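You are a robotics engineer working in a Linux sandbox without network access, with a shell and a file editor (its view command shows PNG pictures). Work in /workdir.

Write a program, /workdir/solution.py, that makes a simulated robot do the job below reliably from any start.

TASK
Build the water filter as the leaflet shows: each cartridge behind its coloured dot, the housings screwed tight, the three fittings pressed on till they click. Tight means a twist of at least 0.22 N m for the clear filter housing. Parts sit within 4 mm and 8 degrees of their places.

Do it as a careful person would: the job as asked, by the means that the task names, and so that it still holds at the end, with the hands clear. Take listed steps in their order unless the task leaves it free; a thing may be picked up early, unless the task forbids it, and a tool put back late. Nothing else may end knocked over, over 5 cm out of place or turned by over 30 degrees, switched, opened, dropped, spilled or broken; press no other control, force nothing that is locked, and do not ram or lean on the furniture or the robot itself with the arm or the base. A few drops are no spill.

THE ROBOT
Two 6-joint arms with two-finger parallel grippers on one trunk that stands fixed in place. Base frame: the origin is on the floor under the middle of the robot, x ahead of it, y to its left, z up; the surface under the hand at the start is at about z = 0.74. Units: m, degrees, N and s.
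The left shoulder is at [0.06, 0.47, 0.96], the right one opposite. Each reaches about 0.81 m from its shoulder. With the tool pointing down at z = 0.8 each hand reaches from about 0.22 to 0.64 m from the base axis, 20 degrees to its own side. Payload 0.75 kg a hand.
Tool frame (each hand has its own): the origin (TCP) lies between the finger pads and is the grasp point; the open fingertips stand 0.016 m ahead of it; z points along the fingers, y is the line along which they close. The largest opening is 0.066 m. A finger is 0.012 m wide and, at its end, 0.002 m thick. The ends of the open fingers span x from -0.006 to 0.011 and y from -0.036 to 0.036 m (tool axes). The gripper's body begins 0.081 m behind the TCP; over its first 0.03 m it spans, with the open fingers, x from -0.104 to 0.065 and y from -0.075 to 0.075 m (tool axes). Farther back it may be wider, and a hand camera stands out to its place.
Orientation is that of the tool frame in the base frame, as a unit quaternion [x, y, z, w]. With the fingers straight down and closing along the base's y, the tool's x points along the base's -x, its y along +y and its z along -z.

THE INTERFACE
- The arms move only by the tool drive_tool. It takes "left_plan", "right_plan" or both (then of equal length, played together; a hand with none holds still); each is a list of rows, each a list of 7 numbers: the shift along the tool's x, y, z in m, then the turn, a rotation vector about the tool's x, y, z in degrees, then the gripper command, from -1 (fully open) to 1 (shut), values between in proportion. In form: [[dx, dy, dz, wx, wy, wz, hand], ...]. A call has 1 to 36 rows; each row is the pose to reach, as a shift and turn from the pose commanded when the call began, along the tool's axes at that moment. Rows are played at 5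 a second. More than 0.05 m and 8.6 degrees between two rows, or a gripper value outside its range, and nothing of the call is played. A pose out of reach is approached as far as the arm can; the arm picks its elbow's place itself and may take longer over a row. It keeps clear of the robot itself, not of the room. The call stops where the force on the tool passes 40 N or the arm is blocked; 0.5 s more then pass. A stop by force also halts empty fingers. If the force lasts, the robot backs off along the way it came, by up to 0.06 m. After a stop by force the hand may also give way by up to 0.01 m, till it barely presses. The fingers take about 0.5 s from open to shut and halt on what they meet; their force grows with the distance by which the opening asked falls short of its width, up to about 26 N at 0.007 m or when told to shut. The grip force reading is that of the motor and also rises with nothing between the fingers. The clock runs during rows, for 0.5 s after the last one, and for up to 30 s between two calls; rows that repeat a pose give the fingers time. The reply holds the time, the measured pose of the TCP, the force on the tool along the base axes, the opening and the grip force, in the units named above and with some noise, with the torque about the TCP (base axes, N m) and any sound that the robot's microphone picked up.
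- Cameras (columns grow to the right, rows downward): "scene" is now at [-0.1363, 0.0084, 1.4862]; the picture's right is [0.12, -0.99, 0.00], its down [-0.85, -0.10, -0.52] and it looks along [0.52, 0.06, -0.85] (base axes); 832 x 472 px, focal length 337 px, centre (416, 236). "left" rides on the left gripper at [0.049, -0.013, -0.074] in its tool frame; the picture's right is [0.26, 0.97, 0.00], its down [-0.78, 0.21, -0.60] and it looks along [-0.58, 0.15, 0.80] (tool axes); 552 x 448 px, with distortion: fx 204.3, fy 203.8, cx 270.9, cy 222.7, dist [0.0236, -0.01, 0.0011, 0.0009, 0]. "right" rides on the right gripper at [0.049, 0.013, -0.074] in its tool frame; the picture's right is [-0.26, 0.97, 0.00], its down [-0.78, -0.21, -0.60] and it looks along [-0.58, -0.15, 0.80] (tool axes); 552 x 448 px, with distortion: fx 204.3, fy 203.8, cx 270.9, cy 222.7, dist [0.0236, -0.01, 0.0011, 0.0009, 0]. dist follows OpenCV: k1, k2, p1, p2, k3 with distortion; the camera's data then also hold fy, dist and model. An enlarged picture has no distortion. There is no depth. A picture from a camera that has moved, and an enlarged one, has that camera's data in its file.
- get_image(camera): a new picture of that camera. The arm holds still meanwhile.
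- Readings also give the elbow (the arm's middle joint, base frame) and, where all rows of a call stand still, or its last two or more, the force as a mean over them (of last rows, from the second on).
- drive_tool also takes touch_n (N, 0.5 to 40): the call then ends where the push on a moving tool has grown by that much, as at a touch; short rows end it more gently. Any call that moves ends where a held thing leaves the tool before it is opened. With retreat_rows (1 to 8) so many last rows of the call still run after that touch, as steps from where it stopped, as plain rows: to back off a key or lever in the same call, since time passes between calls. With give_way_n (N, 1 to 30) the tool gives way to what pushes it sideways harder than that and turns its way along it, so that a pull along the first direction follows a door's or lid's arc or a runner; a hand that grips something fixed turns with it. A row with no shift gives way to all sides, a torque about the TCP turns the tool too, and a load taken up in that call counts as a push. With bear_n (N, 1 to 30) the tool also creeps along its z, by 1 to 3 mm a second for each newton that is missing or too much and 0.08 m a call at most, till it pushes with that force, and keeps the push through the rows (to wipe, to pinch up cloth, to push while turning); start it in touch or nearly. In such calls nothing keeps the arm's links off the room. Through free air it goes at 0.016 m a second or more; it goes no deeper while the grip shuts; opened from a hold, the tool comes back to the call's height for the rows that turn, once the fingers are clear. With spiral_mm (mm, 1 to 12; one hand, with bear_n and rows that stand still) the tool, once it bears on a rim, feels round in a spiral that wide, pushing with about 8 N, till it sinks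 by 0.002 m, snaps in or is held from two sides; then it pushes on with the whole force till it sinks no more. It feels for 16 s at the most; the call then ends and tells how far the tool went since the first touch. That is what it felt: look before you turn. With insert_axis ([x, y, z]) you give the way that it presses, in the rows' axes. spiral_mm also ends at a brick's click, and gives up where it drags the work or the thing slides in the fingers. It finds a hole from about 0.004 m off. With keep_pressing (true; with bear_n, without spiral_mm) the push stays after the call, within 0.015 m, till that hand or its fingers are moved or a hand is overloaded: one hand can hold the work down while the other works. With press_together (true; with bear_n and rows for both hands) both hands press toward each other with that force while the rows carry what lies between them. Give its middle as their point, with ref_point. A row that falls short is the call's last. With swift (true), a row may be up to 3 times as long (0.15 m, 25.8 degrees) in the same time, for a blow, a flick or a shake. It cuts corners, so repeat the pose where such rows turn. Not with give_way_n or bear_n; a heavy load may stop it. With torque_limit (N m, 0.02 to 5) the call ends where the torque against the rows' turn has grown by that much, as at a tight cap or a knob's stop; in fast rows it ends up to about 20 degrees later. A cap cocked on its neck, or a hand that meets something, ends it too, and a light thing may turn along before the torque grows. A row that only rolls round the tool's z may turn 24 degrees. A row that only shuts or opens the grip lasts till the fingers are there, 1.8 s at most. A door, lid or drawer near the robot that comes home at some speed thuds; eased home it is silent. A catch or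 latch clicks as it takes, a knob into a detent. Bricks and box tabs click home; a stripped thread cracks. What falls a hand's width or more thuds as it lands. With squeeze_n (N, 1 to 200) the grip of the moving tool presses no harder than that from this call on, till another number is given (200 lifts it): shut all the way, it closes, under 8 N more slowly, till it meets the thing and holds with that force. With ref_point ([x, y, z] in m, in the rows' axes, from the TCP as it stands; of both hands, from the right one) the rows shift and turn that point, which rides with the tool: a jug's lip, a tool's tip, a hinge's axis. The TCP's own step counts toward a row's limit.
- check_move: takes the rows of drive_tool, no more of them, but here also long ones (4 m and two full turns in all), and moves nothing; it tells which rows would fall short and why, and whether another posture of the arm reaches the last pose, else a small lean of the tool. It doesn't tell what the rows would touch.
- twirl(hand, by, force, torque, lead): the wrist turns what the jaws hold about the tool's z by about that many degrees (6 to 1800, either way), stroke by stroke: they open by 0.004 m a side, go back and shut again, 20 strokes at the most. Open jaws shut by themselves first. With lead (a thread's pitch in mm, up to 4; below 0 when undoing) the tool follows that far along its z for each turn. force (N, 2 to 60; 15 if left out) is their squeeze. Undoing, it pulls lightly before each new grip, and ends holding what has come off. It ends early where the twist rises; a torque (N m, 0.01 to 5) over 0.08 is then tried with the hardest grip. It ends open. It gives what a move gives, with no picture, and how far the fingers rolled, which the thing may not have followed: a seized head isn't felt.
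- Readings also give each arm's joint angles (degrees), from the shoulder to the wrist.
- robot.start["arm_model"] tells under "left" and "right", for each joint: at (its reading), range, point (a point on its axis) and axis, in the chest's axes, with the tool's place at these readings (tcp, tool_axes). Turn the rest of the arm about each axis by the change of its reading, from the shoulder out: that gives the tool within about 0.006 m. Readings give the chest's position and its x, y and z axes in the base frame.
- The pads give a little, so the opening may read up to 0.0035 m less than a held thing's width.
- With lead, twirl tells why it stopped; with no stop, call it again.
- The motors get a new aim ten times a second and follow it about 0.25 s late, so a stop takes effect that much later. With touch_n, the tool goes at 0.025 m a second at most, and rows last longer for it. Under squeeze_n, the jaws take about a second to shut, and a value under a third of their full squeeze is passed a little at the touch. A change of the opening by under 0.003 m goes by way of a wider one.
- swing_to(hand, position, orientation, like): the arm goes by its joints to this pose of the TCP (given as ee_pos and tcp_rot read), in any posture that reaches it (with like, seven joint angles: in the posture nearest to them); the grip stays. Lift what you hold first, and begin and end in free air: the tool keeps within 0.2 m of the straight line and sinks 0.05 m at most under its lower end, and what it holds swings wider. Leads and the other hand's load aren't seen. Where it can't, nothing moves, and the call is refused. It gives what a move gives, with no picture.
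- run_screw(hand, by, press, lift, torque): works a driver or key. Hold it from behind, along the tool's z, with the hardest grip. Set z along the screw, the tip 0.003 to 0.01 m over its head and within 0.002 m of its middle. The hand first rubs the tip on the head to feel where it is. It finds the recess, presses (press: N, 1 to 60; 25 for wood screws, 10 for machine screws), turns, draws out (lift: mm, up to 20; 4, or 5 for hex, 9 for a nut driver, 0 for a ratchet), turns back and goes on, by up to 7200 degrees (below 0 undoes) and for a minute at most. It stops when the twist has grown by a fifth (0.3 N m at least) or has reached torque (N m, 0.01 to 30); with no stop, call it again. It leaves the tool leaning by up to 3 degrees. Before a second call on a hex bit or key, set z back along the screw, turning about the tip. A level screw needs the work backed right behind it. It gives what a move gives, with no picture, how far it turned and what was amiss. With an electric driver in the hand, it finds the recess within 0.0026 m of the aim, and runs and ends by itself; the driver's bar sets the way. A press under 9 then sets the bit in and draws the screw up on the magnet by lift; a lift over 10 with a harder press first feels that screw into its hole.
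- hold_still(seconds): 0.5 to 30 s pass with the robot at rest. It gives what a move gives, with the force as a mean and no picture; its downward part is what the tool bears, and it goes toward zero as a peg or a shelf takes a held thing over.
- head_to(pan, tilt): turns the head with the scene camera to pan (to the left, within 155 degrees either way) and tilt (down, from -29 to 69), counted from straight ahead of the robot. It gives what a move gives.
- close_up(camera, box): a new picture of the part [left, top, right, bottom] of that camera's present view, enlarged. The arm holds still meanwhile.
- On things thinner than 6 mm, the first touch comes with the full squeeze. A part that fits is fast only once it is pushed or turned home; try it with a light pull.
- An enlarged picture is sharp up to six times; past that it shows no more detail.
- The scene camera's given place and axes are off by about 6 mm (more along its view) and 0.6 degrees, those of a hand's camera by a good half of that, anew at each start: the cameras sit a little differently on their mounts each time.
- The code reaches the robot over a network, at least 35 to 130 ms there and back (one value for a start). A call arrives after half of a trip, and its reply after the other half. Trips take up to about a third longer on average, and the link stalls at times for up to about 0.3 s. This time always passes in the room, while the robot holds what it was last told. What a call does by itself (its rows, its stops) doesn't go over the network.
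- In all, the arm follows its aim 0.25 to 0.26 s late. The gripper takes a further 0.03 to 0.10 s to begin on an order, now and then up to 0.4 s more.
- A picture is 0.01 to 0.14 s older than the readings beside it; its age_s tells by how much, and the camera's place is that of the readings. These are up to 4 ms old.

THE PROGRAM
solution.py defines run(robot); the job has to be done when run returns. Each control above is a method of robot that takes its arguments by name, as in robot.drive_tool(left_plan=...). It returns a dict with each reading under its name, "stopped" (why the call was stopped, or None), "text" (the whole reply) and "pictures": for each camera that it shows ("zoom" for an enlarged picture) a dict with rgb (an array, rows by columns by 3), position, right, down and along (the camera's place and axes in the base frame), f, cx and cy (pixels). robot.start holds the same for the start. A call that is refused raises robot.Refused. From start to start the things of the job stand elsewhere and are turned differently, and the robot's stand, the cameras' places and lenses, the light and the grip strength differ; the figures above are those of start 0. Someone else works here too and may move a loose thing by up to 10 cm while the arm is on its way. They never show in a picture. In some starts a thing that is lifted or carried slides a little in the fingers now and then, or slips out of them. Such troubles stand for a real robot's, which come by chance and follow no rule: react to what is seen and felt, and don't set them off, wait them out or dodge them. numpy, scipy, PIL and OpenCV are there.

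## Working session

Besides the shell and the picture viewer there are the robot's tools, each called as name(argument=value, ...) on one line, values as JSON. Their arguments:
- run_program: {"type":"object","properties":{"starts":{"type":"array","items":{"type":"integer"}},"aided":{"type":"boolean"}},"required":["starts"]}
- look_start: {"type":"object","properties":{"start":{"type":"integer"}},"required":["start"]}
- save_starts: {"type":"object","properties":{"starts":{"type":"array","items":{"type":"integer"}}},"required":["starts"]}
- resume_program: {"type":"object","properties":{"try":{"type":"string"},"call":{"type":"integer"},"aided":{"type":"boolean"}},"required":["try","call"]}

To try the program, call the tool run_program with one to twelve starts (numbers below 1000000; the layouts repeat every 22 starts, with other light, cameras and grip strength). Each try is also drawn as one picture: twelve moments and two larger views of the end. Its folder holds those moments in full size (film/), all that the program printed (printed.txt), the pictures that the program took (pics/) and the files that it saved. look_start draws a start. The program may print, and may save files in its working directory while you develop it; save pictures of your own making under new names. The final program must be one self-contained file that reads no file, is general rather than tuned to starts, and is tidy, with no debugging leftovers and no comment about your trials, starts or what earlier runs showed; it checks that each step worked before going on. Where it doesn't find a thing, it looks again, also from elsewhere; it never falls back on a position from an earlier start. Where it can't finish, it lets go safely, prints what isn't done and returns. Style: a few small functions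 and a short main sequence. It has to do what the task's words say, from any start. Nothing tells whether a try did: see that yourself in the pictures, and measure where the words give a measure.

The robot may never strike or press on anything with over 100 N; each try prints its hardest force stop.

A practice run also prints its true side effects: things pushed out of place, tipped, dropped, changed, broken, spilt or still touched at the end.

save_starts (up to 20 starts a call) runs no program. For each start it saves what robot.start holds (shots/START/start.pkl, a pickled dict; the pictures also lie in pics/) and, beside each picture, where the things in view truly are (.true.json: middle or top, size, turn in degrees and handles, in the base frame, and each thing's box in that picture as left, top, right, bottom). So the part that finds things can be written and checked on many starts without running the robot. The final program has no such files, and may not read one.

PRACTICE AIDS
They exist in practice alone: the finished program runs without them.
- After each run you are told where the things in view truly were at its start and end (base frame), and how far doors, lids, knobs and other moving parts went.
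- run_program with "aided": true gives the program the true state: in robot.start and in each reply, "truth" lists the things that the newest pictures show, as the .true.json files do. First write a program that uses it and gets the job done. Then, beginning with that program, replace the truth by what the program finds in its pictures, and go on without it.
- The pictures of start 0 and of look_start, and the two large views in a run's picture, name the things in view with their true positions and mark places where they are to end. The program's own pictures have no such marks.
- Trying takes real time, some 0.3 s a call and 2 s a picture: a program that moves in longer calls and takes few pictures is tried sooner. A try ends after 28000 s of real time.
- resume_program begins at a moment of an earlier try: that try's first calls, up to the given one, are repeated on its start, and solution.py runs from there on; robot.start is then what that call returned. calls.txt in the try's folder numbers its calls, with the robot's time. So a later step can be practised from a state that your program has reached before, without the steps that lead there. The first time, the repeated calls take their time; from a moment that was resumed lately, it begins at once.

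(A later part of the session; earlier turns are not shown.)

run_program(starts=[23,45,67,25], aided=true)

```text
start 23: the program ran to its end; ended at 143 s after 125 calls; force stops 0; side effects: none; picture: runs/038_start23/film.png
truly, at the start (base frame, m): water filter base middle [0.495, -0.04, 0.767], turned -90.0 degrees; orange sealing ring middle [0.3, 0.228, 0.743], turned -122.0 degrees; white cartridge middle [0.512, 0.127, 0.79], turned 95.0 degrees; blue end piece middle [0.382, 0.079, 0.746], turned 171.0 degrees; orange sealing ring middle [0.305, 0.093, 0.743], turned -53.0 degrees; black cartridge middle [0.417, 0.242, 0.79], turned 88.0 degrees; blue end piece middle [0.405, 0.162, 0.746], turned 133.0 degrees; orange sealing ring middle [0.291, 0.001, 0.743], turned 80.0 degrees; green cartridge middle [0.493, 0.208, 0.79], turned 87.0 degrees; blue end piece middle [0.361, -0.162, 0.746], turned 53.0 degrees; clear filter housing middle [0.523, -0.258, 0.802], turned 82.0 degrees; clear filter housing middle [0.324, -0.272, 0.802], turned 65.0 degrees; clear filter housing middle [0.427, -0.252, 0.802], turned 127.0 degrees; grey inlet elbow middle [0.37, 0.018, 0.755], turned 147.0 degrees; red flow knob middle [0.334, -0.1, 0.75], turned 0.0 degrees; swan neck spout middle [0.648, -0.321, 0.81], turned 129.0 degrees
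truly, at the end (base frame, m): water filter base middle [0.495, -0.04, 0.767], turned -90.0 degrees; orange sealing ring middle [0.3, 0.228, 0.743], turned -122.0 degrees; white cartridge middle [0.512, 0.127, 0.79], turned 95.0 degrees; blue end piece middle [0.382, 0.079, 0.746], turned 171.0 degrees; orange sealing ring middle [0.305, 0.093, 0.743], turned -53.0 degrees; black cartridge middle [0.417, 0.242, 0.79], turned 88.0 degrees; blue end piece middle [0.405, 0.162, 0.746], turned 133.0 degrees; orange sealing ring middle [0.291, 0.001, 0.743], turned 80.0 degrees; green cartridge middle [0.493, 0.208, 0.79], turned 87.0 degrees; blue end piece middle [0.361, -0.162, 0.746], turned 53.0 degrees; clear filter housing middle [0.523, -0.258, 0.802], turned 82.0 degrees; clear filter housing middle [0.324, -0.272, 0.802], turned 65.0 degrees; clear filter housing middle [0.427, -0.252, 0.802], turned 127.0 degrees; grey inlet elbow middle [0.37, 0.018, 0.755], turned 147.0 degrees; red flow knob middle [0.334, -0.1, 0.75], turned 0.0 degrees; swan neck spout middle [0.453, -0.163, 0.838], turned -90.0 degrees
done: install the spout
The water filter is built.

start 45: the program ran to its end; ended at 163 s after 126 calls; force stops 0; side effects: none; picture: runs/038_start45/film.png
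truly, at the start (base frame, m): water filter base middle [0.495, -0.04, 0.767], turned -90.0 degrees; orange sealing ring middle [0.3, 0.228, 0.743], turned -122.0 degrees; white cartridge middle [0.512, 0.127, 0.79], turned 95.0 degrees; blue end piece middle [0.382, 0.079, 0.746], turned 171.0 degrees; orange sealing ring middle [0.305, 0.093, 0.743], turned -53.0 degrees; black cartridge middle [0.417, 0.242, 0.79], turned 88.0 degrees; blue end piece middle [0.405, 0.162, 0.746], turned 133.0 degrees; orange sealing ring middle [0.291, 0.001, 0.743], turned 80.0 degrees; green cartridge middle [0.493, 0.208, 0.79], turned 87.0 degrees; blue end piece middle [0.361, -0.162, 0.746], turned 53.0 degrees; clear filter housing middle [0.523, -0.258, 0.802], turned 82.0 degrees; clear filter housing middle [0.324, -0.272, 0.802], turned 65.0 degrees; clear filter housing middle [0.427, -0.252, 0.802], turned 127.0 degrees; grey inlet elbow middle [0.37, 0.018, 0.755], turned 147.0 degrees; red flow knob middle [0.334, -0.1, 0.75], turned 0.0 degrees; swan neck spout middle [0.648, -0.321, 0.81], turned 129.0 degrees
truly, at the end (base frame, m): water filter base middle [0.495, -0.04, 0.767], turned -90.0 degrees; orange sealing ring middle [0.3, 0.228, 0.743], turned -122.0 degrees; white cartridge middle [0.512, 0.127, 0.79], turned 95.0 degrees; blue end piece middle [0.382, 0.079, 0.746], turned 171.0 degrees; orange sealing ring middle [0.305, 0.093, 0.743], turned -53.0 degrees; black cartridge middle [0.417, 0.242, 0.79], turned 88.0 degrees; blue end piece middle [0.405, 0.162, 0.746], turned 133.0 degrees; orange sealing ring middle [0.291, 0.001, 0.743], turned 80.0 degrees; green cartridge middle [0.493, 0.208, 0.79], turned 87.0 degrees; blue end piece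 middle [0.361, -0.162, 0.746], turned 53.0 degrees; clear filter housing middle [0.523, -0.258, 0.802], turned 82.0 degrees; clear filter housing middle [0.324, -0.272, 0.802], turned 65.0 degrees; clear filter housing middle [0.427, -0.252, 0.802], turned 127.0 degrees; grey inlet elbow middle [0.37, 0.018, 0.755], turned 147.0 degrees; red flow knob middle [0.334, -0.1, 0.75], turned 0.0 degrees; swan neck spout middle [0.454, -0.163, 0.838], turned -89.0 degrees
done: install the spout
The water filter is built.

start 67: the program ran to its end; ended at 133 s after 122 calls; force stops 0; side effects: none; picture: runs/038_start67/film.png
truly, at the start (base frame, m): water filter base middle [0.495, -0.04, 0.767], turned -90.0 degrees; orange sealing ring middle [0.3, 0.228, 0.743], turned -122.0 degrees; white cartridge middle [0.512, 0.126, 0.79], turned 95.0 degrees; blue end piece middle [0.382, 0.079, 0.746], turned 171.0 degrees; orange sealing ring middle [0.305, 0.093, 0.743], turned -53.0 degrees; black cartridge middle [0.417, 0.241, 0.79], turned 88.0 degrees; blue end piece middle [0.405, 0.162, 0.746], turned 133.0 degrees; orange sealing ring middle [0.291, 0.001, 0.743], turned 80.0 degrees; green cartridge middle [0.493, 0.208, 0.79], turned 87.0 degrees; blue end piece middle [0.361, -0.162, 0.746], turned 53.0 degrees; clear filter housing middle [0.523, -0.258, 0.802], turned 82.0 degrees; clear filter housing middle [0.324, -0.273, 0.802], turned 65.0 degrees; clear filter housing middle [0.426, -0.252, 0.802], turned 127.0 degrees; grey inlet elbow middle [0.37, 0.017, 0.755], turned 147.0 degrees; red flow knob middle [0.334, -0.1, 0.75], turned 0.0 degrees; swan neck spout middle [0.648, -0.321, 0.81], turned 129.0 degrees
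truly, at the end (base frame, m): water filter base middle [0.495, -0.04, 0.767], turned -90.0 degrees; orange sealing ring middle [0.3, 0.228, 0.743], turned -122.0 degrees; white cartridge middle [0.512, 0.126, 0.79], turned 95.0 degrees; blue end piece middle [0.382, 0.079, 0.746], turned 171.0 degrees; orange sealing ring middle [0.305, 0.093, 0.743], turned -53.0 degrees; black cartridge middle [0.417, 0.241, 0.79], turned 88.0 degrees; blue end piece middle [0.405, 0.162, 0.746], turned 133.0 degrees; orange sealing ring middle [0.291, 0.001, 0.743], turned 80.0 degrees; green cartridge middle [0.493, 0.208, 0.79], turned 87.0 degrees; blue end piece middle [0.361, -0.162, 0.746], turned 53.0 degrees; clear filter housing middle [0.523, -0.258, 0.802], turned 82.0 degrees; clear filter housing middle [0.324, -0.273, 0.802], turned 65.0 degrees; clear filter housing middle [0.426, -0.252, 0.802], turned 127.0 degrees; grey inlet elbow middle [0.37, 0.017, 0.755], turned 147.0 degrees; red flow knob middle [0.334, -0.1, 0.75], turned 0.0 degrees; swan neck spout middle [0.452, -0.163, 0.838], turned -93.0 degrees
done: install the spout
The water filter is built.

start 25: the program ran to its end; ended at 286 s after 232 calls; force stops 0; side effects: wf seal2 is still touched; picture: runs/038_start25/film.png
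truly, at the start (base frame, m): water filter base middle [0.579, -0.135, 0.767], turned -92.0 degrees; orange sealing ring middle [0.394, 0.125, 0.743], turned -18.0 degrees; white cartridge middle [0.609, 0.059, 0.79], turned 94.0 degrees; blue end piece middle [0.537, 0.034, 0.746], turned 101.0 degrees; orange sealing ring middle [0.446, 0.03, 0.743], turned 17.0 degrees; black cartridge middle [0.5, 0.107, 0.79], turned 95.0 degrees; orange sealing ring middle [0.399, -0.08, 0.743], turned 100.0 degrees; green cartridge middle [0.639, 0.132, 0.79], turned 41.0 degrees; blue end piece middle [0.463, -0.037, 0.746], turned -83.0 degrees; clear filter housing middle [0.585, -0.311, 0.802], turned 87.0 degrees; clear filter housing middle [0.617, -0.435, 0.802], turned 110.0 degrees; clear filter housing middle [0.458, -0.246, 0.802], turned 115.0 degrees; grey inlet elbow middle [0.361, 0.057, 0.755], turned 157.0 degrees; red flow knob middle [0.395, -0.171, 0.75], turned -67.0 degrees; swan neck spout middle [0.43, -0.354, 0.81], turned 8.0 degrees; nylon wheel middle [0.475, -0.52, 0.745], turned 90.0 degrees
truly, at the end (base frame, m): water filter base middle [0.567, -0.142, 0.767], turned -96.0 degrees; orange sealing ring middle [0.394, 0.125, 0.743], turned -18.0 degrees; white cartridge middle [0.609, 0.059, 0.79], turned 94.0 degrees; blue end piece middle [0.537, 0.034, 0.746], turned 101.0 degrees; orange sealing ring middle [0.446, 0.03, 0.743], turned 17.0 degrees; black cartridge middle [0.5, 0.107, 0.79], turned 95.0 degrees; orange sealing ring middle [0.39, -0.075, 0.776], turned -73.0 degrees; green cartridge middle [0.639, 0.132, 0.79], turned 41.0 degrees; blue end piece middle [0.463, -0.037, 0.746], turned -83.0 degrees; clear filter housing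 middle [0.585, -0.311, 0.802], turned 87.0 degrees; clear filter housing middle [0.617, -0.435, 0.802], turned 110.0 degrees; clear filter housing middle [0.458, -0.246, 0.802], turned 115.0 degrees; grey inlet elbow middle [0.361, 0.057, 0.755], turned 157.0 degrees; red flow knob middle [0.395, -0.171, 0.75], turned -67.0 degrees; swan neck spout middle [0.43, -0.354, 0.81], turned 8.0 degrees; filter leaflet middle [0.754, -0.139, 0.883], turned -89.0 degrees
setback: let fall
setback: the ring does not go home
```

```bash
cd /workdir && ls && wc -l src/*.py && ls snap
```

```text
__pycache__
dev
mk.sh
pics
runs
shots
snap
solution.py
src
start0
   26 src/00_head.py
   85 src/10_geometry.py
   83 src/20_edges.py
  120 src/25_shapes.py
  140 src/30_picture.py
   80 src/35_detect.py
  120 src/40_belief.py
  176 src/50_arm.py
  109 src/60_plan.py
  161 src/70_bench.py
  186 src/75_survey.py
  329 src/80_handle.py
  102 src/90_run.py
 1717 total
src_033
src_034
```

```bash
cd /workdir && diff -ru snap/src_034 src | head -400
```

```text
diff -ru snap/src_034/25_shapes.py src/25_shapes.py
--- snap/src_034/25_shapes.py	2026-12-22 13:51:37.558772115 +0000
+++ src/25_shapes.py	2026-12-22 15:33:22.815290680 +0000
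@@ -75,7 +75,8 @@
 RING = Shape("ring", Colour(0.59, 0.17, 0.08, 0.5, 0.8), [outline(RED, (28.35, 6), (28.95, 5.4), (28.95, 0.6), (28.35, 0)),
                                                           outline(RED, (-24.6, 6), (-24, 5.4), (-24, 0.6), (-24.6, 0))], 3, 58)
 BEADS = np.array([(0.0265 * np.cos(a), 0.0265 * np.sin(a), 0.003, 0, 0.006) for a in np.arange(30) * np.pi / 15])
-RING.skin = BEADS[::3, :3] + 0.001 * UP
+RING_CORE = BEADS[:, :3] + 0.001 * UP
+RING.skin = RING_CORE[::3]
 CARTRIDGES = [cartridge("white", WHITE, ANY), cartridge("black", Colour(0.34, 0.33, 0.06, 0.2, 0.55), DARK),
               cartridge("green", Colour(0.24, 0.33, 0.05, 0.38, 0.7), GREEN)]
 CAP = Shape("end piece", Colour(0.21, 0.485, 0.1, 0.55, 0.8), [outline(BLUE, (11.5, 12), (14, 9.5), (14, 0))], 7, 28)
diff -ru snap/src_034/35_detect.py src/35_detect.py
--- snap/src_034/35_detect.py	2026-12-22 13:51:37.559021180 +0000
+++ src/35_detect.py	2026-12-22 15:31:52.019809994 +0000
@@ -65,7 +65,7 @@
     in_view = found.count / len(visible_edges(picture, shape, [])(apply(inv(pose), picture.pose[:3, 3]), pose))
     sureness = found.quality * np.sqrt(likeness) * min(in_view / 0.75, 1)
     credence = sureness * (1 + 0.25 * right_way_round(picture, shape, found.pose) + 0.1 * (shape is shape.upright))
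-    return Sighting(sureness, frame((*found.pose[:2, 3], TABLE), UP * yaw_of(found.pose)), shape, credence)
+    return Sighting(sureness, frame((*found.pose[:2, 3], pose[2, 3]), UP * yaw_of(found.pose)), shape, credence)
 
 
 def examine(picture, shape, spot, blockers):
diff -ru snap/src_034/40_belief.py src/40_belief.py
--- snap/src_034/40_belief.py	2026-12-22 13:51:37.558887695 +0000
+++ src/40_belief.py	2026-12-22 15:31:52.015172823 +0000
@@ -62,6 +62,10 @@
         """Where its foot would be if it stood upright about its grip."""
         return apply(self.pose(), UP * self.shape.grip_height) - UP * self.shape.grip_height
 
+    def stance(self):
+        """The pose in which it is gripped: only a ring can rest aslant."""
+        return self.pose() if self.shape is RING else frame(self.foot(), UP * yaw_of(self.pose()))
+
     def forget(self):
         self.shape, self.carrier, self.anchor, self.ever_lost = self.shape.upright, None, None, True
 
diff -ru snap/src_034/50_arm.py src/50_arm.py
--- snap/src_034/50_arm.py	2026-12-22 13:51:37.558908828 +0000
+++ src/50_arm.py	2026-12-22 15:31:52.012913879 +0000
@@ -14,6 +14,14 @@
     """A step did not work; it may after a new look."""
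 
 
+class Refusal(Setback):
+    """The robot has not taken an order."""
+
+
+class Unseen(Setback):
+    """A part shows in no camera's view."""
+
+
 class Arm:
     """An arm whose readings are off by joint offsets and flex, and whose joints stick."""
 
@@ -64,6 +72,12 @@
         return self.inverse(frame(-x[self.offsets][6:]) @ np.array(poses) @ inv(twisted(np.eye(4), x[self.flex])),
                             roll) - x[self.offsets][:6]
 
+    def roll_after(self, poses, roll):
+        """The forearm's roll once the tool has passed through these poses."""
+        for pose in poses:
+            roll = self.angles_for([pose], roll)[0, 3]
+        return roll
+
     def within_reach(self, pose, span=0.57):
         """The pose, drawn toward the shoulder where the wrist would be farther from it than the span."""
         wrist = apply(pose, (0, 0, -HAND)) - self.shoulder
@@ -82,7 +96,7 @@
         try:
             self.read(getattr(self.robot, control)(**arguments))
         except self.robot.Refused as refusal:
-            raise Setback(str(refusal))
+            raise Refusal(str(refusal))
         if "left the tool" in self.reply["text"]:
             self.command = self.reading
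             raise Setback("the part has slipped out of the fingers")
@@ -139,15 +153,18 @@
         self.drive([self.command] * rows, bear_n=force, insert_axis=(-UP @ self.pose()[:3, :3]).tolist(), **options)
         return "snap" in self.reply["text"] or "click" in self.reply["text"]
 
-    def swing(self, angles):
-        """Go to these joint angles, in rows if the arm finds no way of its own."""
+    def swing(self, angles, halvings=2):
+        """Go to these joint angles; by halves, and at last in rows, if the arm finds no way of its own."""
         pose = self.forward(angles)
         like = np.insert(np.degrees(angles * self.mirror + ELBOW_CRANK), 2, 0)
         try:
             self.order("swing_to", hand=self.side, position=pose[:3, 3].tolist(), like=like.tolist(),
                        orientation=Rotation.from_matrix(pose[:3, :3]).as_quat().tolist())
             self.command = self.reading if self.reply["stopped"] else pose
-        except Setback:
+        except Refusal:
+            if halvings:
+                self.swing((self.angles + angles) / 2, halvings - 1)
+                return self.swing(angles, halvings - 1)
             stops = [self.command] + [self.forward(between) for between in np.linspace(self.angles, angles, 13)[1:]]
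             self.drive([T for a, b in zip(stops, stops[1:]) for T in line(a, b, 0.03)])
         if self.reply["stopped"]:
diff -ru snap/src_034/60_plan.py src/60_plan.py
--- snap/src_034/60_plan.py	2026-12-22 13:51:37.558933801 +0000
+++ src/60_plan.py	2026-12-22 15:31:52.014747948 +0000
@@ -4,7 +4,7 @@
 FINGER_ROOM = 0.022
 TRUNK_FRONT, TRUNK_TOP = 0.186, 0.836
 OTHER_KIT = -0.37
-LAST_RESORT, SPARE = 100, radians(1.2)
+LAST_RESORT, SPARE, EASY_ROLL = 100, radians(1.2), radians(45)
 TILTS, AZIMUTHS = radians(np.arange(0, 61, 5)), radians(np.arange(0, 360, 10))
 Grasp = namedtuple("Grasp", "arm tilt azimuth turn")
 Move = namedtuple("Move", "cost grasp part seat")
@@ -46,14 +46,14 @@
     return penalty(gap, 0.004) + (np.maximum(0.025 - gap, 0) / 0.01) ** 2
 
 
-def grasp_poses(foot, shape, azimuths, tilts=TILTS):
-    """The tool's poses, by tilt and azimuth, that pinch a part whose foot is there."""
+def grasp_poses(stance, shape, azimuths, tilts=TILTS):
+    """The tool's poses, by tilt and azimuth, that pinch a part in this stance."""
     poses = []
     for tilt in tilts:
         tip = max((FINGER[:2] - PINCH) @ (np.sin(tilt), 0, np.cos(tilt)))
-        point = foot + UP * max(shape.grip_height, tip - 0.001)
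+        point = UP * max(shape.grip_height, tip - 0.001)
         poses.append([tool_pose(point, azimuth, tilt) @ frame(-PINCH) for azimuth in azimuths])
-    return np.array(poses)
+    return stance @ np.array(poses)
 
 
 def carried(poses, points):
@@ -74,7 +74,7 @@
         margin, bend = margin.min(1), angles[:, 4] * np.sign(low[:, 4])
         cost += penalty(np.minimum(margin, bend - radians(10)) + SPARE, SPARE) + (np.exp(-margin / 0.12) + np.exp(1 - bend / 0.25)) / 2
     wrist = raised(poses, cruise)[:, :3] @ (0, 0, -HAND, 1)
-    cost += np.where(norm(wrist - arm.shoulder, axis=1) > 0.63, np.inf, 0)
+    cost += np.where(norm(wrist - arm.shoulder, axis=1) > 0.63, np.inf, 4 * np.maximum(abs(angles - low)[:, 3] - EASY_ROLL, 0))
     return cost + 0.7 * (low[:, 3] ** 2 + (low[:, 5] / 1.5) ** 2) * (1 - 0.7 * (low[:, 4] > 0.9))
 
 
diff -ru snap/src_034/70_bench.py src/70_bench.py
--- snap/src_034/70_bench.py	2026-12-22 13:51:37.558956685 +0000
+++ src/70_bench.py	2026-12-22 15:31:52.020145418 +0000
@@ -39,10 +39,12 @@
         self.refuted.append(part.foot())
         part.forget()
 
+    def ever_lost(self, kind):
+        return any(part.ever_lost for part in self.parts if part.shape.upright is kind)
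+
     def ways_to_rest(self, kind):
         """The shapes in which a kind of part is looked for; one that has been lost may have fallen."""
-        lost = any(part.ever_lost for part in self.parts if part.shape.upright is kind)
-        return [kind] + [shape for shape in FALLEN if shape.upright is kind and lost]
+        return [kind] + [shape for shape in FALLEN if shape.upright is kind and self.ever_lost(kind)]
 
     def doubt(self, spot):
         return 1.15 ** sum(norm(spot - other) < 0.03 for other in self.refuted)
@@ -74,6 +76,11 @@
         fixtures = gap_to_fixtures(spots + UP * 0.07, self.origin, raised(self.base.pose(), 0.07)) - 0.015
         return spots[(np.minimum(gap_to_cylinders(spots, self.cylinders(without)), fixtures) > room) & ((x < 0) | (abs(y) > SLAB[1]))]
 
+    def slab_spots(self, step, room):
+        """Places on top of the base with that much room around them."""
+        spots = apply(self.base.pose(), np.mgrid[-SLAB[0]:SLAB[0]:step, -SLAB[1]:SLAB[1]:step, SLAB[2]:1].reshape(3, -1).T)
+        return spots[gap_to_cylinders(spots + UP * 0.01, self.cylinders()) > room]
+
     def look(self, camera, thing, picture=None):
         """Fit the thing in a picture and learn from it; tells how well it showed, or 0."""
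         picture = picture or camera.picture(apply(thing.pose(), thing.shape.hull))
@@ -113,24 +120,26 @@
         costs[able] += crowding(self.gap(carried(poses[able], hand_points(opening_for(part.shape))), [part]).min(1))
         return costs
 
-    def station_costs(self, part, foot, yaw, lift):
-        """The cost of gripping the part with its foot there, by arm, tilt and azimuth; the azimuth counts from the yaw."""
-        grips = grasp_poses(foot, part.shape, AZIMUTHS + yaw).reshape(-1, 4, 4)
+    def station_costs(self, part, stance, lift=0.05):
+        """The cost of gripping the part in this stance, by arm, tilt and azimuth."""
+        grips = grasp_poses(stance, part.shape, AZIMUTHS).reshape(-1, 4, 4)
         stages = [(grips, lift)] + [(grips @ frame((0, 0, -0.1)), 0)] * (part.shape is SPOUT)
         return np.reshape([np.max([self.tool_costs(arm, part, *stage) for stage in stages], 0) for arm in self.arms], (2, len(TILTS), -1))
 
     def routes(self, arm, pose):
-        """Ways to a pose, from low to high: how crowded each is, where it rises to, and the joint angles of its stops."""
+        """Ways to a pose, from low to high: how awkward each is, where it rises to, and the joint angles of its stops."""
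         held = self.held(arm)
         points = np.vstack([hand_points(arm.width), FINGER] + [apply(part.local(), part.shape.hull) for part in held])
-        rolls = arm.angles[3], arm.angles_for([pose])[0, 3]
+        lows, low_rolls = (arm.pose(), pose), (arm.angles[3], arm.angles_for([pose])[0, 3])
         for height, back in LOW_ROUTES * bool(held) + HIGH_ROUTES:
-            ends = [raised(T, max(height - apply(T, points)[:, 2].min(), least)) for T, least in ((arm.pose(), 0), (pose, 0.02))]
+            ends = [raised(T, max(height - apply(T, points)[:, 2].min(), least)) for T, least in zip(lows, (0, 0.02))]
+            rolls = [arm.roll_after(line(low, end, 0.02), roll) for low, end, roll in zip(lows, ends, low_rolls)]
             stops = [arm.angles_for([arm.within_reach(frame((-k, 0, 0.7 * k)) @ ends[end], 0.58)], rolls[end])[0].clip(*arm.limits)
                      for end, k in ((0, 0), (0, back), (1, back), (1, 0))]
             path = np.array([arm.forward(angles + DROOP) for a, b in zip(stops, stops[1:]) for angles in np.linspace(a, b, 16)])
-            gaps = self.gap(carried(path, points), held).min(1)
-            yield (np.maximum(ROUTE_ROOM - gaps, 0) ** 2).sum(), ends[0], stops[1:] if back else stops[3:]
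+            lack = np.maximum(ROUTE_ROOM - self.gap(carried(path, points), held).min(1), 0)
+            spin = np.maximum(abs(np.subtract(rolls, low_rolls)) - EASY_ROLL, 0)
+            yield lack @ lack + 1e-4 * spin.sum(), ends[0], stops[1:] if back else stops[3:]
 
     def travel(self, arm, pose):
         """Go up, across by the joints, and down to the pose. A part is carried no higher than it needs to be."""
@@ -140,7 +149,7 @@
             if not route[0]:
                 break
         _, top, stops = min(routes, key=lambda route: route[0])
-        arm.follow([raised(top, STICKING)])
+        arm.follow(line(arm.pose(), raised(top, STICKING), 0.048))
         for angles in stops:
             arm.swing(angles)
         arm.lead = arm.lag()
diff -ru snap/src_034/75_survey.py src/75_survey.py
--- snap/src_034/75_survey.py	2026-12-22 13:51:37.559042778 +0000
+++ src/75_survey.py	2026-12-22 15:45:49.905498626 +0000
@@ -4,6 +4,7 @@
 
 HAND_VIEWS = [(-0.1, 0.1, 50), (0.0, 0.33, -90), (-0.2, 0.25, 0), (-0.15, 0.08, -20)]
 AS_SIGHTED = (4, 4, 0), 0, 6
+SMALL = 0.05
 
 
 def find_base(bench):
@@ -59,6 +60,10 @@
     bench.park()
 
 
+def on_base(part):
+    return part.foot()[2] > TABLE + 0.01
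+
+
 def still_there(bench, picture, part):
     """Whether a loose part is where it was, as far as the head can tell. If it shows faintly, a closer look decides."""
     blockers, spot = bench.blockers(part), part.foot()
@@ -80,21 +85,23 @@
     table = bench.spots(0.05, 0)
     picture = camera.picture(np.vstack([table, table + 0.1 * UP]))
     for part in bench.loose():
-        if camera is bench.head and not still_there(bench, picture, part):
+        if camera is bench.head and not on_base(part) and not still_there(bench, picture, part):
             part.forget()
     for (area, least), kind in product([(THIS_KIT, SURE), (ANYWHERE, sure_elsewhere)], EASIEST_FIRST):
         if bench.missing(kind):
-            hints = [hint for shape in bench.ways_to_rest(kind) for hint in sightings(bench, picture, shape, area)]
-            identify(bench, camera, sorted(hints, key=attrgetter("sureness"), reverse=True), least)
+            identify(bench, camera, sightings(bench, picture, kind, partial(bench.spots, area=area)), least)
 
 
-def sightings(bench, picture, shape, area):
-    """The places in the area where the picture best shows this shape."""
-    fallen = shape is not shape.upright
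-    spots = bench.spots(0.005 if fallen else 0.003, shape.radius - 0.004, area)
-    spots = spots[~hidden_by(spots + shape.skin[-1, 2] * UP, picture.pose[:3, 3], bench.blockers()) | (shape is RING) | fallen]
-    spots = likely_spots(picture, shape, spots, len(bench.missing(shape.upright)) + 3, shape.yaws(10) if fallen else [0])
-    return [best_sighting(picture, shape, spot, bench.blockers()) for spot in spots]
+def sightings(bench, picture, kind, free_places):
+    """The free places where the picture best shows this kind of part, in each way that it may rest, the surest first."""
+    hints = []
+    for shape in bench.ways_to_rest(kind):
+        fallen = shape is not kind
+        spots = free_places(0.005 if fallen else 0.003, shape.radius - 0.004)
+        spots = spots[~hidden_by(spots + shape.skin[-1, 2] * UP, picture.pose[:3, 3], bench.blockers()) | (shape is RING) | fallen]
+        spots = likely_spots(picture, shape, spots, len(bench.missing(kind)) + 3, shape.yaws(10) if fallen else [0])
+        hints += [best_sighting(picture, shape, spot, bench.blockers()) for spot in spots]
+    return sorted(hints, key=attrgetter("sureness"), reverse=True)
 
 
 def identify(bench, camera, hints, least):
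@@ -111,27 +118,69 @@
                 missing[0].put(found.pose, found.shape.leeway(*AS_SIGHTED))
 
 
+def ring_rests():
+    """The poses in which a ring may rest on the base or against it: at each spot, with the lean at which it lies lowest."""
+    x, y = np.mgrid[-200:200, -200:200] / 1000
+    ground = np.max([top * (np.hypot(x - u, y - v) < radius) for u, v, radius, _, top in BASE.solids]
+                    + [SLAB[2] * (abs(x) < SLAB[0]) * (abs(y) < SLAB[1])], axis=0)
+    rows, columns = np.mgrid[116:260:3, 52:350:3].reshape(2, -1)
+    leans = np.array([frame(rotvec=(*lean, 0)) for lean in product(radians(np.arange(-40, 41, 5)), repeat=2)])
+    heights = np.array([np.max([ground[rows + round(1000 * u), columns + round(1000 * v)] - z for u, v, z in beads], axis=0)
+                        for beads in carried(leans, RING_CORE * (1, 1, 0))])
+    rests = leans[heights.argmin(0)]
+    rests[:, :3, 3] = np.c_[x[rows, columns], y[rows, columns], heights.min(0)]
+    return rests
+
+
+def search_base(bench, part):
+    """Look for a small lost part on the base itself. It takes two views to tell which way a ring leans."""
+    scope, arm = apply(bench.base.pose(), 1.4 * BASE.hull), bench.arms[int(bench.origin[1, 3] < 0)]
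+    picture = bench.head.picture(scope)
+    if part.shape is not RING:
+        return identify(bench, bench.head, sightings(bench, picture, part.shape, bench.slab_spots), SURE)
+    take_view(bench, arm, *HAND_VIEWS[-1])
+    picture.pose, rests = bench.head.pose(), bench.base.pose() @ ring_rests()
+    merit = sum(view.likeness(carried(rests, RING_CORE), RING.colour).mean(1) for view in (picture, arm.camera.picture(scope)))
+    bench.park()
+    for other in bench.known()[1:]:
+        merit *= norm(rests[:, :3, 3] - other.foot(), axis=1) > 0.018
+    part.put(rests[merit.argmax()], RING.leeway((2, 2, 1.5), 4, 0))
+    if not shows_well(bench, picture, part):
+        part.forget()
+
+
+def take_view(bench, arm, x, y, azimuth):
+    """Bring a hand's camera over the table; the place counts from the base, toward the arm's own side."""
+    side = np.sign(arm.shoulder[1])
+    bench.travel(arm, arm.within_reach(tool_pose(apply(bench.origin, (x, y * side, 0.26)), radians(azimuth) * side, 0)))
+    bench.look(arm.camera, bench.base)
+
+
+def shows_well(bench, picture, part):
+    """Whether the head's picture bears out a guess at where the part is."""
+    return bench.look(bench.head, part, picture) and judge(picture, part.shape, part.pose(), bench.blockers(part)).sureness > SURE
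+
+
 def find(bench, shape):
-    """The loose parts of this shape, looked for from the head and, if need be, from the hands."""
+    """The loose parts of this shape, looked for from the head and, if need be, from the hands. One that lies on the base goes first."""
     def found():
         return [part for part in bench.known() if part.shape.upright is shape and not part.seated]
 
     def complete():
-        return found() and all(part.anchor is not None for part in bench.parts if part.shape.height > 0.05)
+        return found() and all(part.anchor is not None for part in bench.parts if part.shape.height > SMALL)
 
     bench.park()
     survey(bench, bench.head)
+    if shape.height < SMALL and bench.ever_lost(shape) and bench.missing(shape):
+        search_base(bench, bench.missing(shape)[0])
     for arm in bench.arms:
-        side = np.sign(arm.shoulder[1])
-        for x, y, azimuth in HAND_VIEWS:
+        for view in HAND_VIEWS:
             if not complete():
-                view = tool_pose(apply(bench.origin, (x, y * side, 0.26)), radians(azimuth) * side, 0)
-                bench.travel(arm, arm.within_reach(view))
-                bench.look(arm.camera, bench.base)
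+                take_view(bench, arm, *view)
                 survey(bench, arm.camera)
         bench.park()
     if not complete():
         survey(bench, bench.head, 1.2 * SURE)
     if not found():
-        raise Setback(f"no {shape.name} is to be seen")
-    return found()
+        raise Unseen(f"no {shape.name} is to be seen")
+    return [part for part in found() if on_base(part)] or found()
diff -ru snap/src_034/80_handle.py src/80_handle.py
--- snap/src_034/80_handle.py	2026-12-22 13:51:37.559069297 +0000
+++ src/80_handle.py	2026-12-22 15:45:49.906570283 +0000
@@ -18,8 +18,8 @@
 def plan(bench, parts, seat):
     """The next move toward filling the seat: straight there, to a spot to be gripped anew, or a neighbour out of the way."""
     goal, own = seat_pose(seat), own_costs(seat.shape)
-    sources = {part: bench.station_costs(part, part.foot(), yaw_of(part.pose()), 0.05) for part in parts}
-    target = bench.station_costs(parts[0], goal[:3, 3], yaw_of(goal), seat.clearance + 0.02)
+    sources = {part: bench.station_costs(part, part.stance()) for part in parts}
+    target = bench.station_costs(parts[0], goal, seat.clearance + 0.02)
 
     def last_leg(source):
         return cheapest(carry_costs(source, own, target), bench.arms, None if seat.yaw is None else 0)
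@@ -53,10 +53,10 @@
 
 def quarter_turns(bench, part):
     """The moves that grip a fallen part leaning toward its foot, and put it down leaning the other way."""
-    shape, yaw, spots, moves = part.shape, yaw_of(part.pose()), free_spots(bench, part), []
+    shape, spots, moves = part.shape, free_spots(bench, part), []
     for arm, tilt, spin in product(bench.arms, radians([35, 45, 55, -35, -45, -55]), shape.yaws(30) if shape.round else [0]):
         aside = spin + np.pi * (tilt < 0)
-        tool = grasp_poses(part.foot(), shape, [yaw + aside], [tilt])[0, 0]
+        tool = grasp_poses(part.stance(), shape, [aside], [tilt])[0, 0]
         cost, seat = bench.tool_costs(arm, part, tool[None], 0.05)[0] + ((abs(tilt) - np.pi / 4) / radians(12)) ** 2, None
         if np.isfinite(cost):
             hold = inv(tool) @ part.pose() @ shape.righting(spin)
@@ -76,9 +76,9 @@
 
 def stopovers(bench, part, cost_after):
     """The moves that put the part down elsewhere on the table."""
-    moves, source = [], bench.station_costs(part, part.foot(), yaw_of(part.pose()), 0.05)
+    moves, source = [], bench.station_costs(part, part.stance())
     for spot in free_spots(bench, part) if np.isfinite(source).any() else ():
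-        stop = bench.station_costs(part, spot, 0, 0.05)
+        stop = bench.station_costs(part, frame(spot))
         costs = carry_costs(source, own_costs(part.shape), stop)
         for turn in [None] if part.shape.round else AZIMUTHS[::2]:
             cost, grasp = cheapest(costs, bench.arms, turn)
@@ -114,7 +114,7 @@
     back = way_back(tool_pose(0, yaw_of(part.pose()) + grasp.azimuth, grasp.tilt), shape)
 
     def above(height):
-        return grasp_poses(part.foot() + back * height, shape, [yaw_of(part.pose()) + grasp.azimuth], [grasp.tilt])[0, 0]
+        return frame(back * height) @ grasp_poses(part.stance(), shape, [grasp.azimuth], [grasp.tilt])[0, 0]
 
     top, flat = shape.height - shape.grip_height, shape.height < 0.015
     arm.opening = opening_for(shape)
@@ -176,8 +176,18 @@
     return home(max(seat.entry / 2, 0.003))
```

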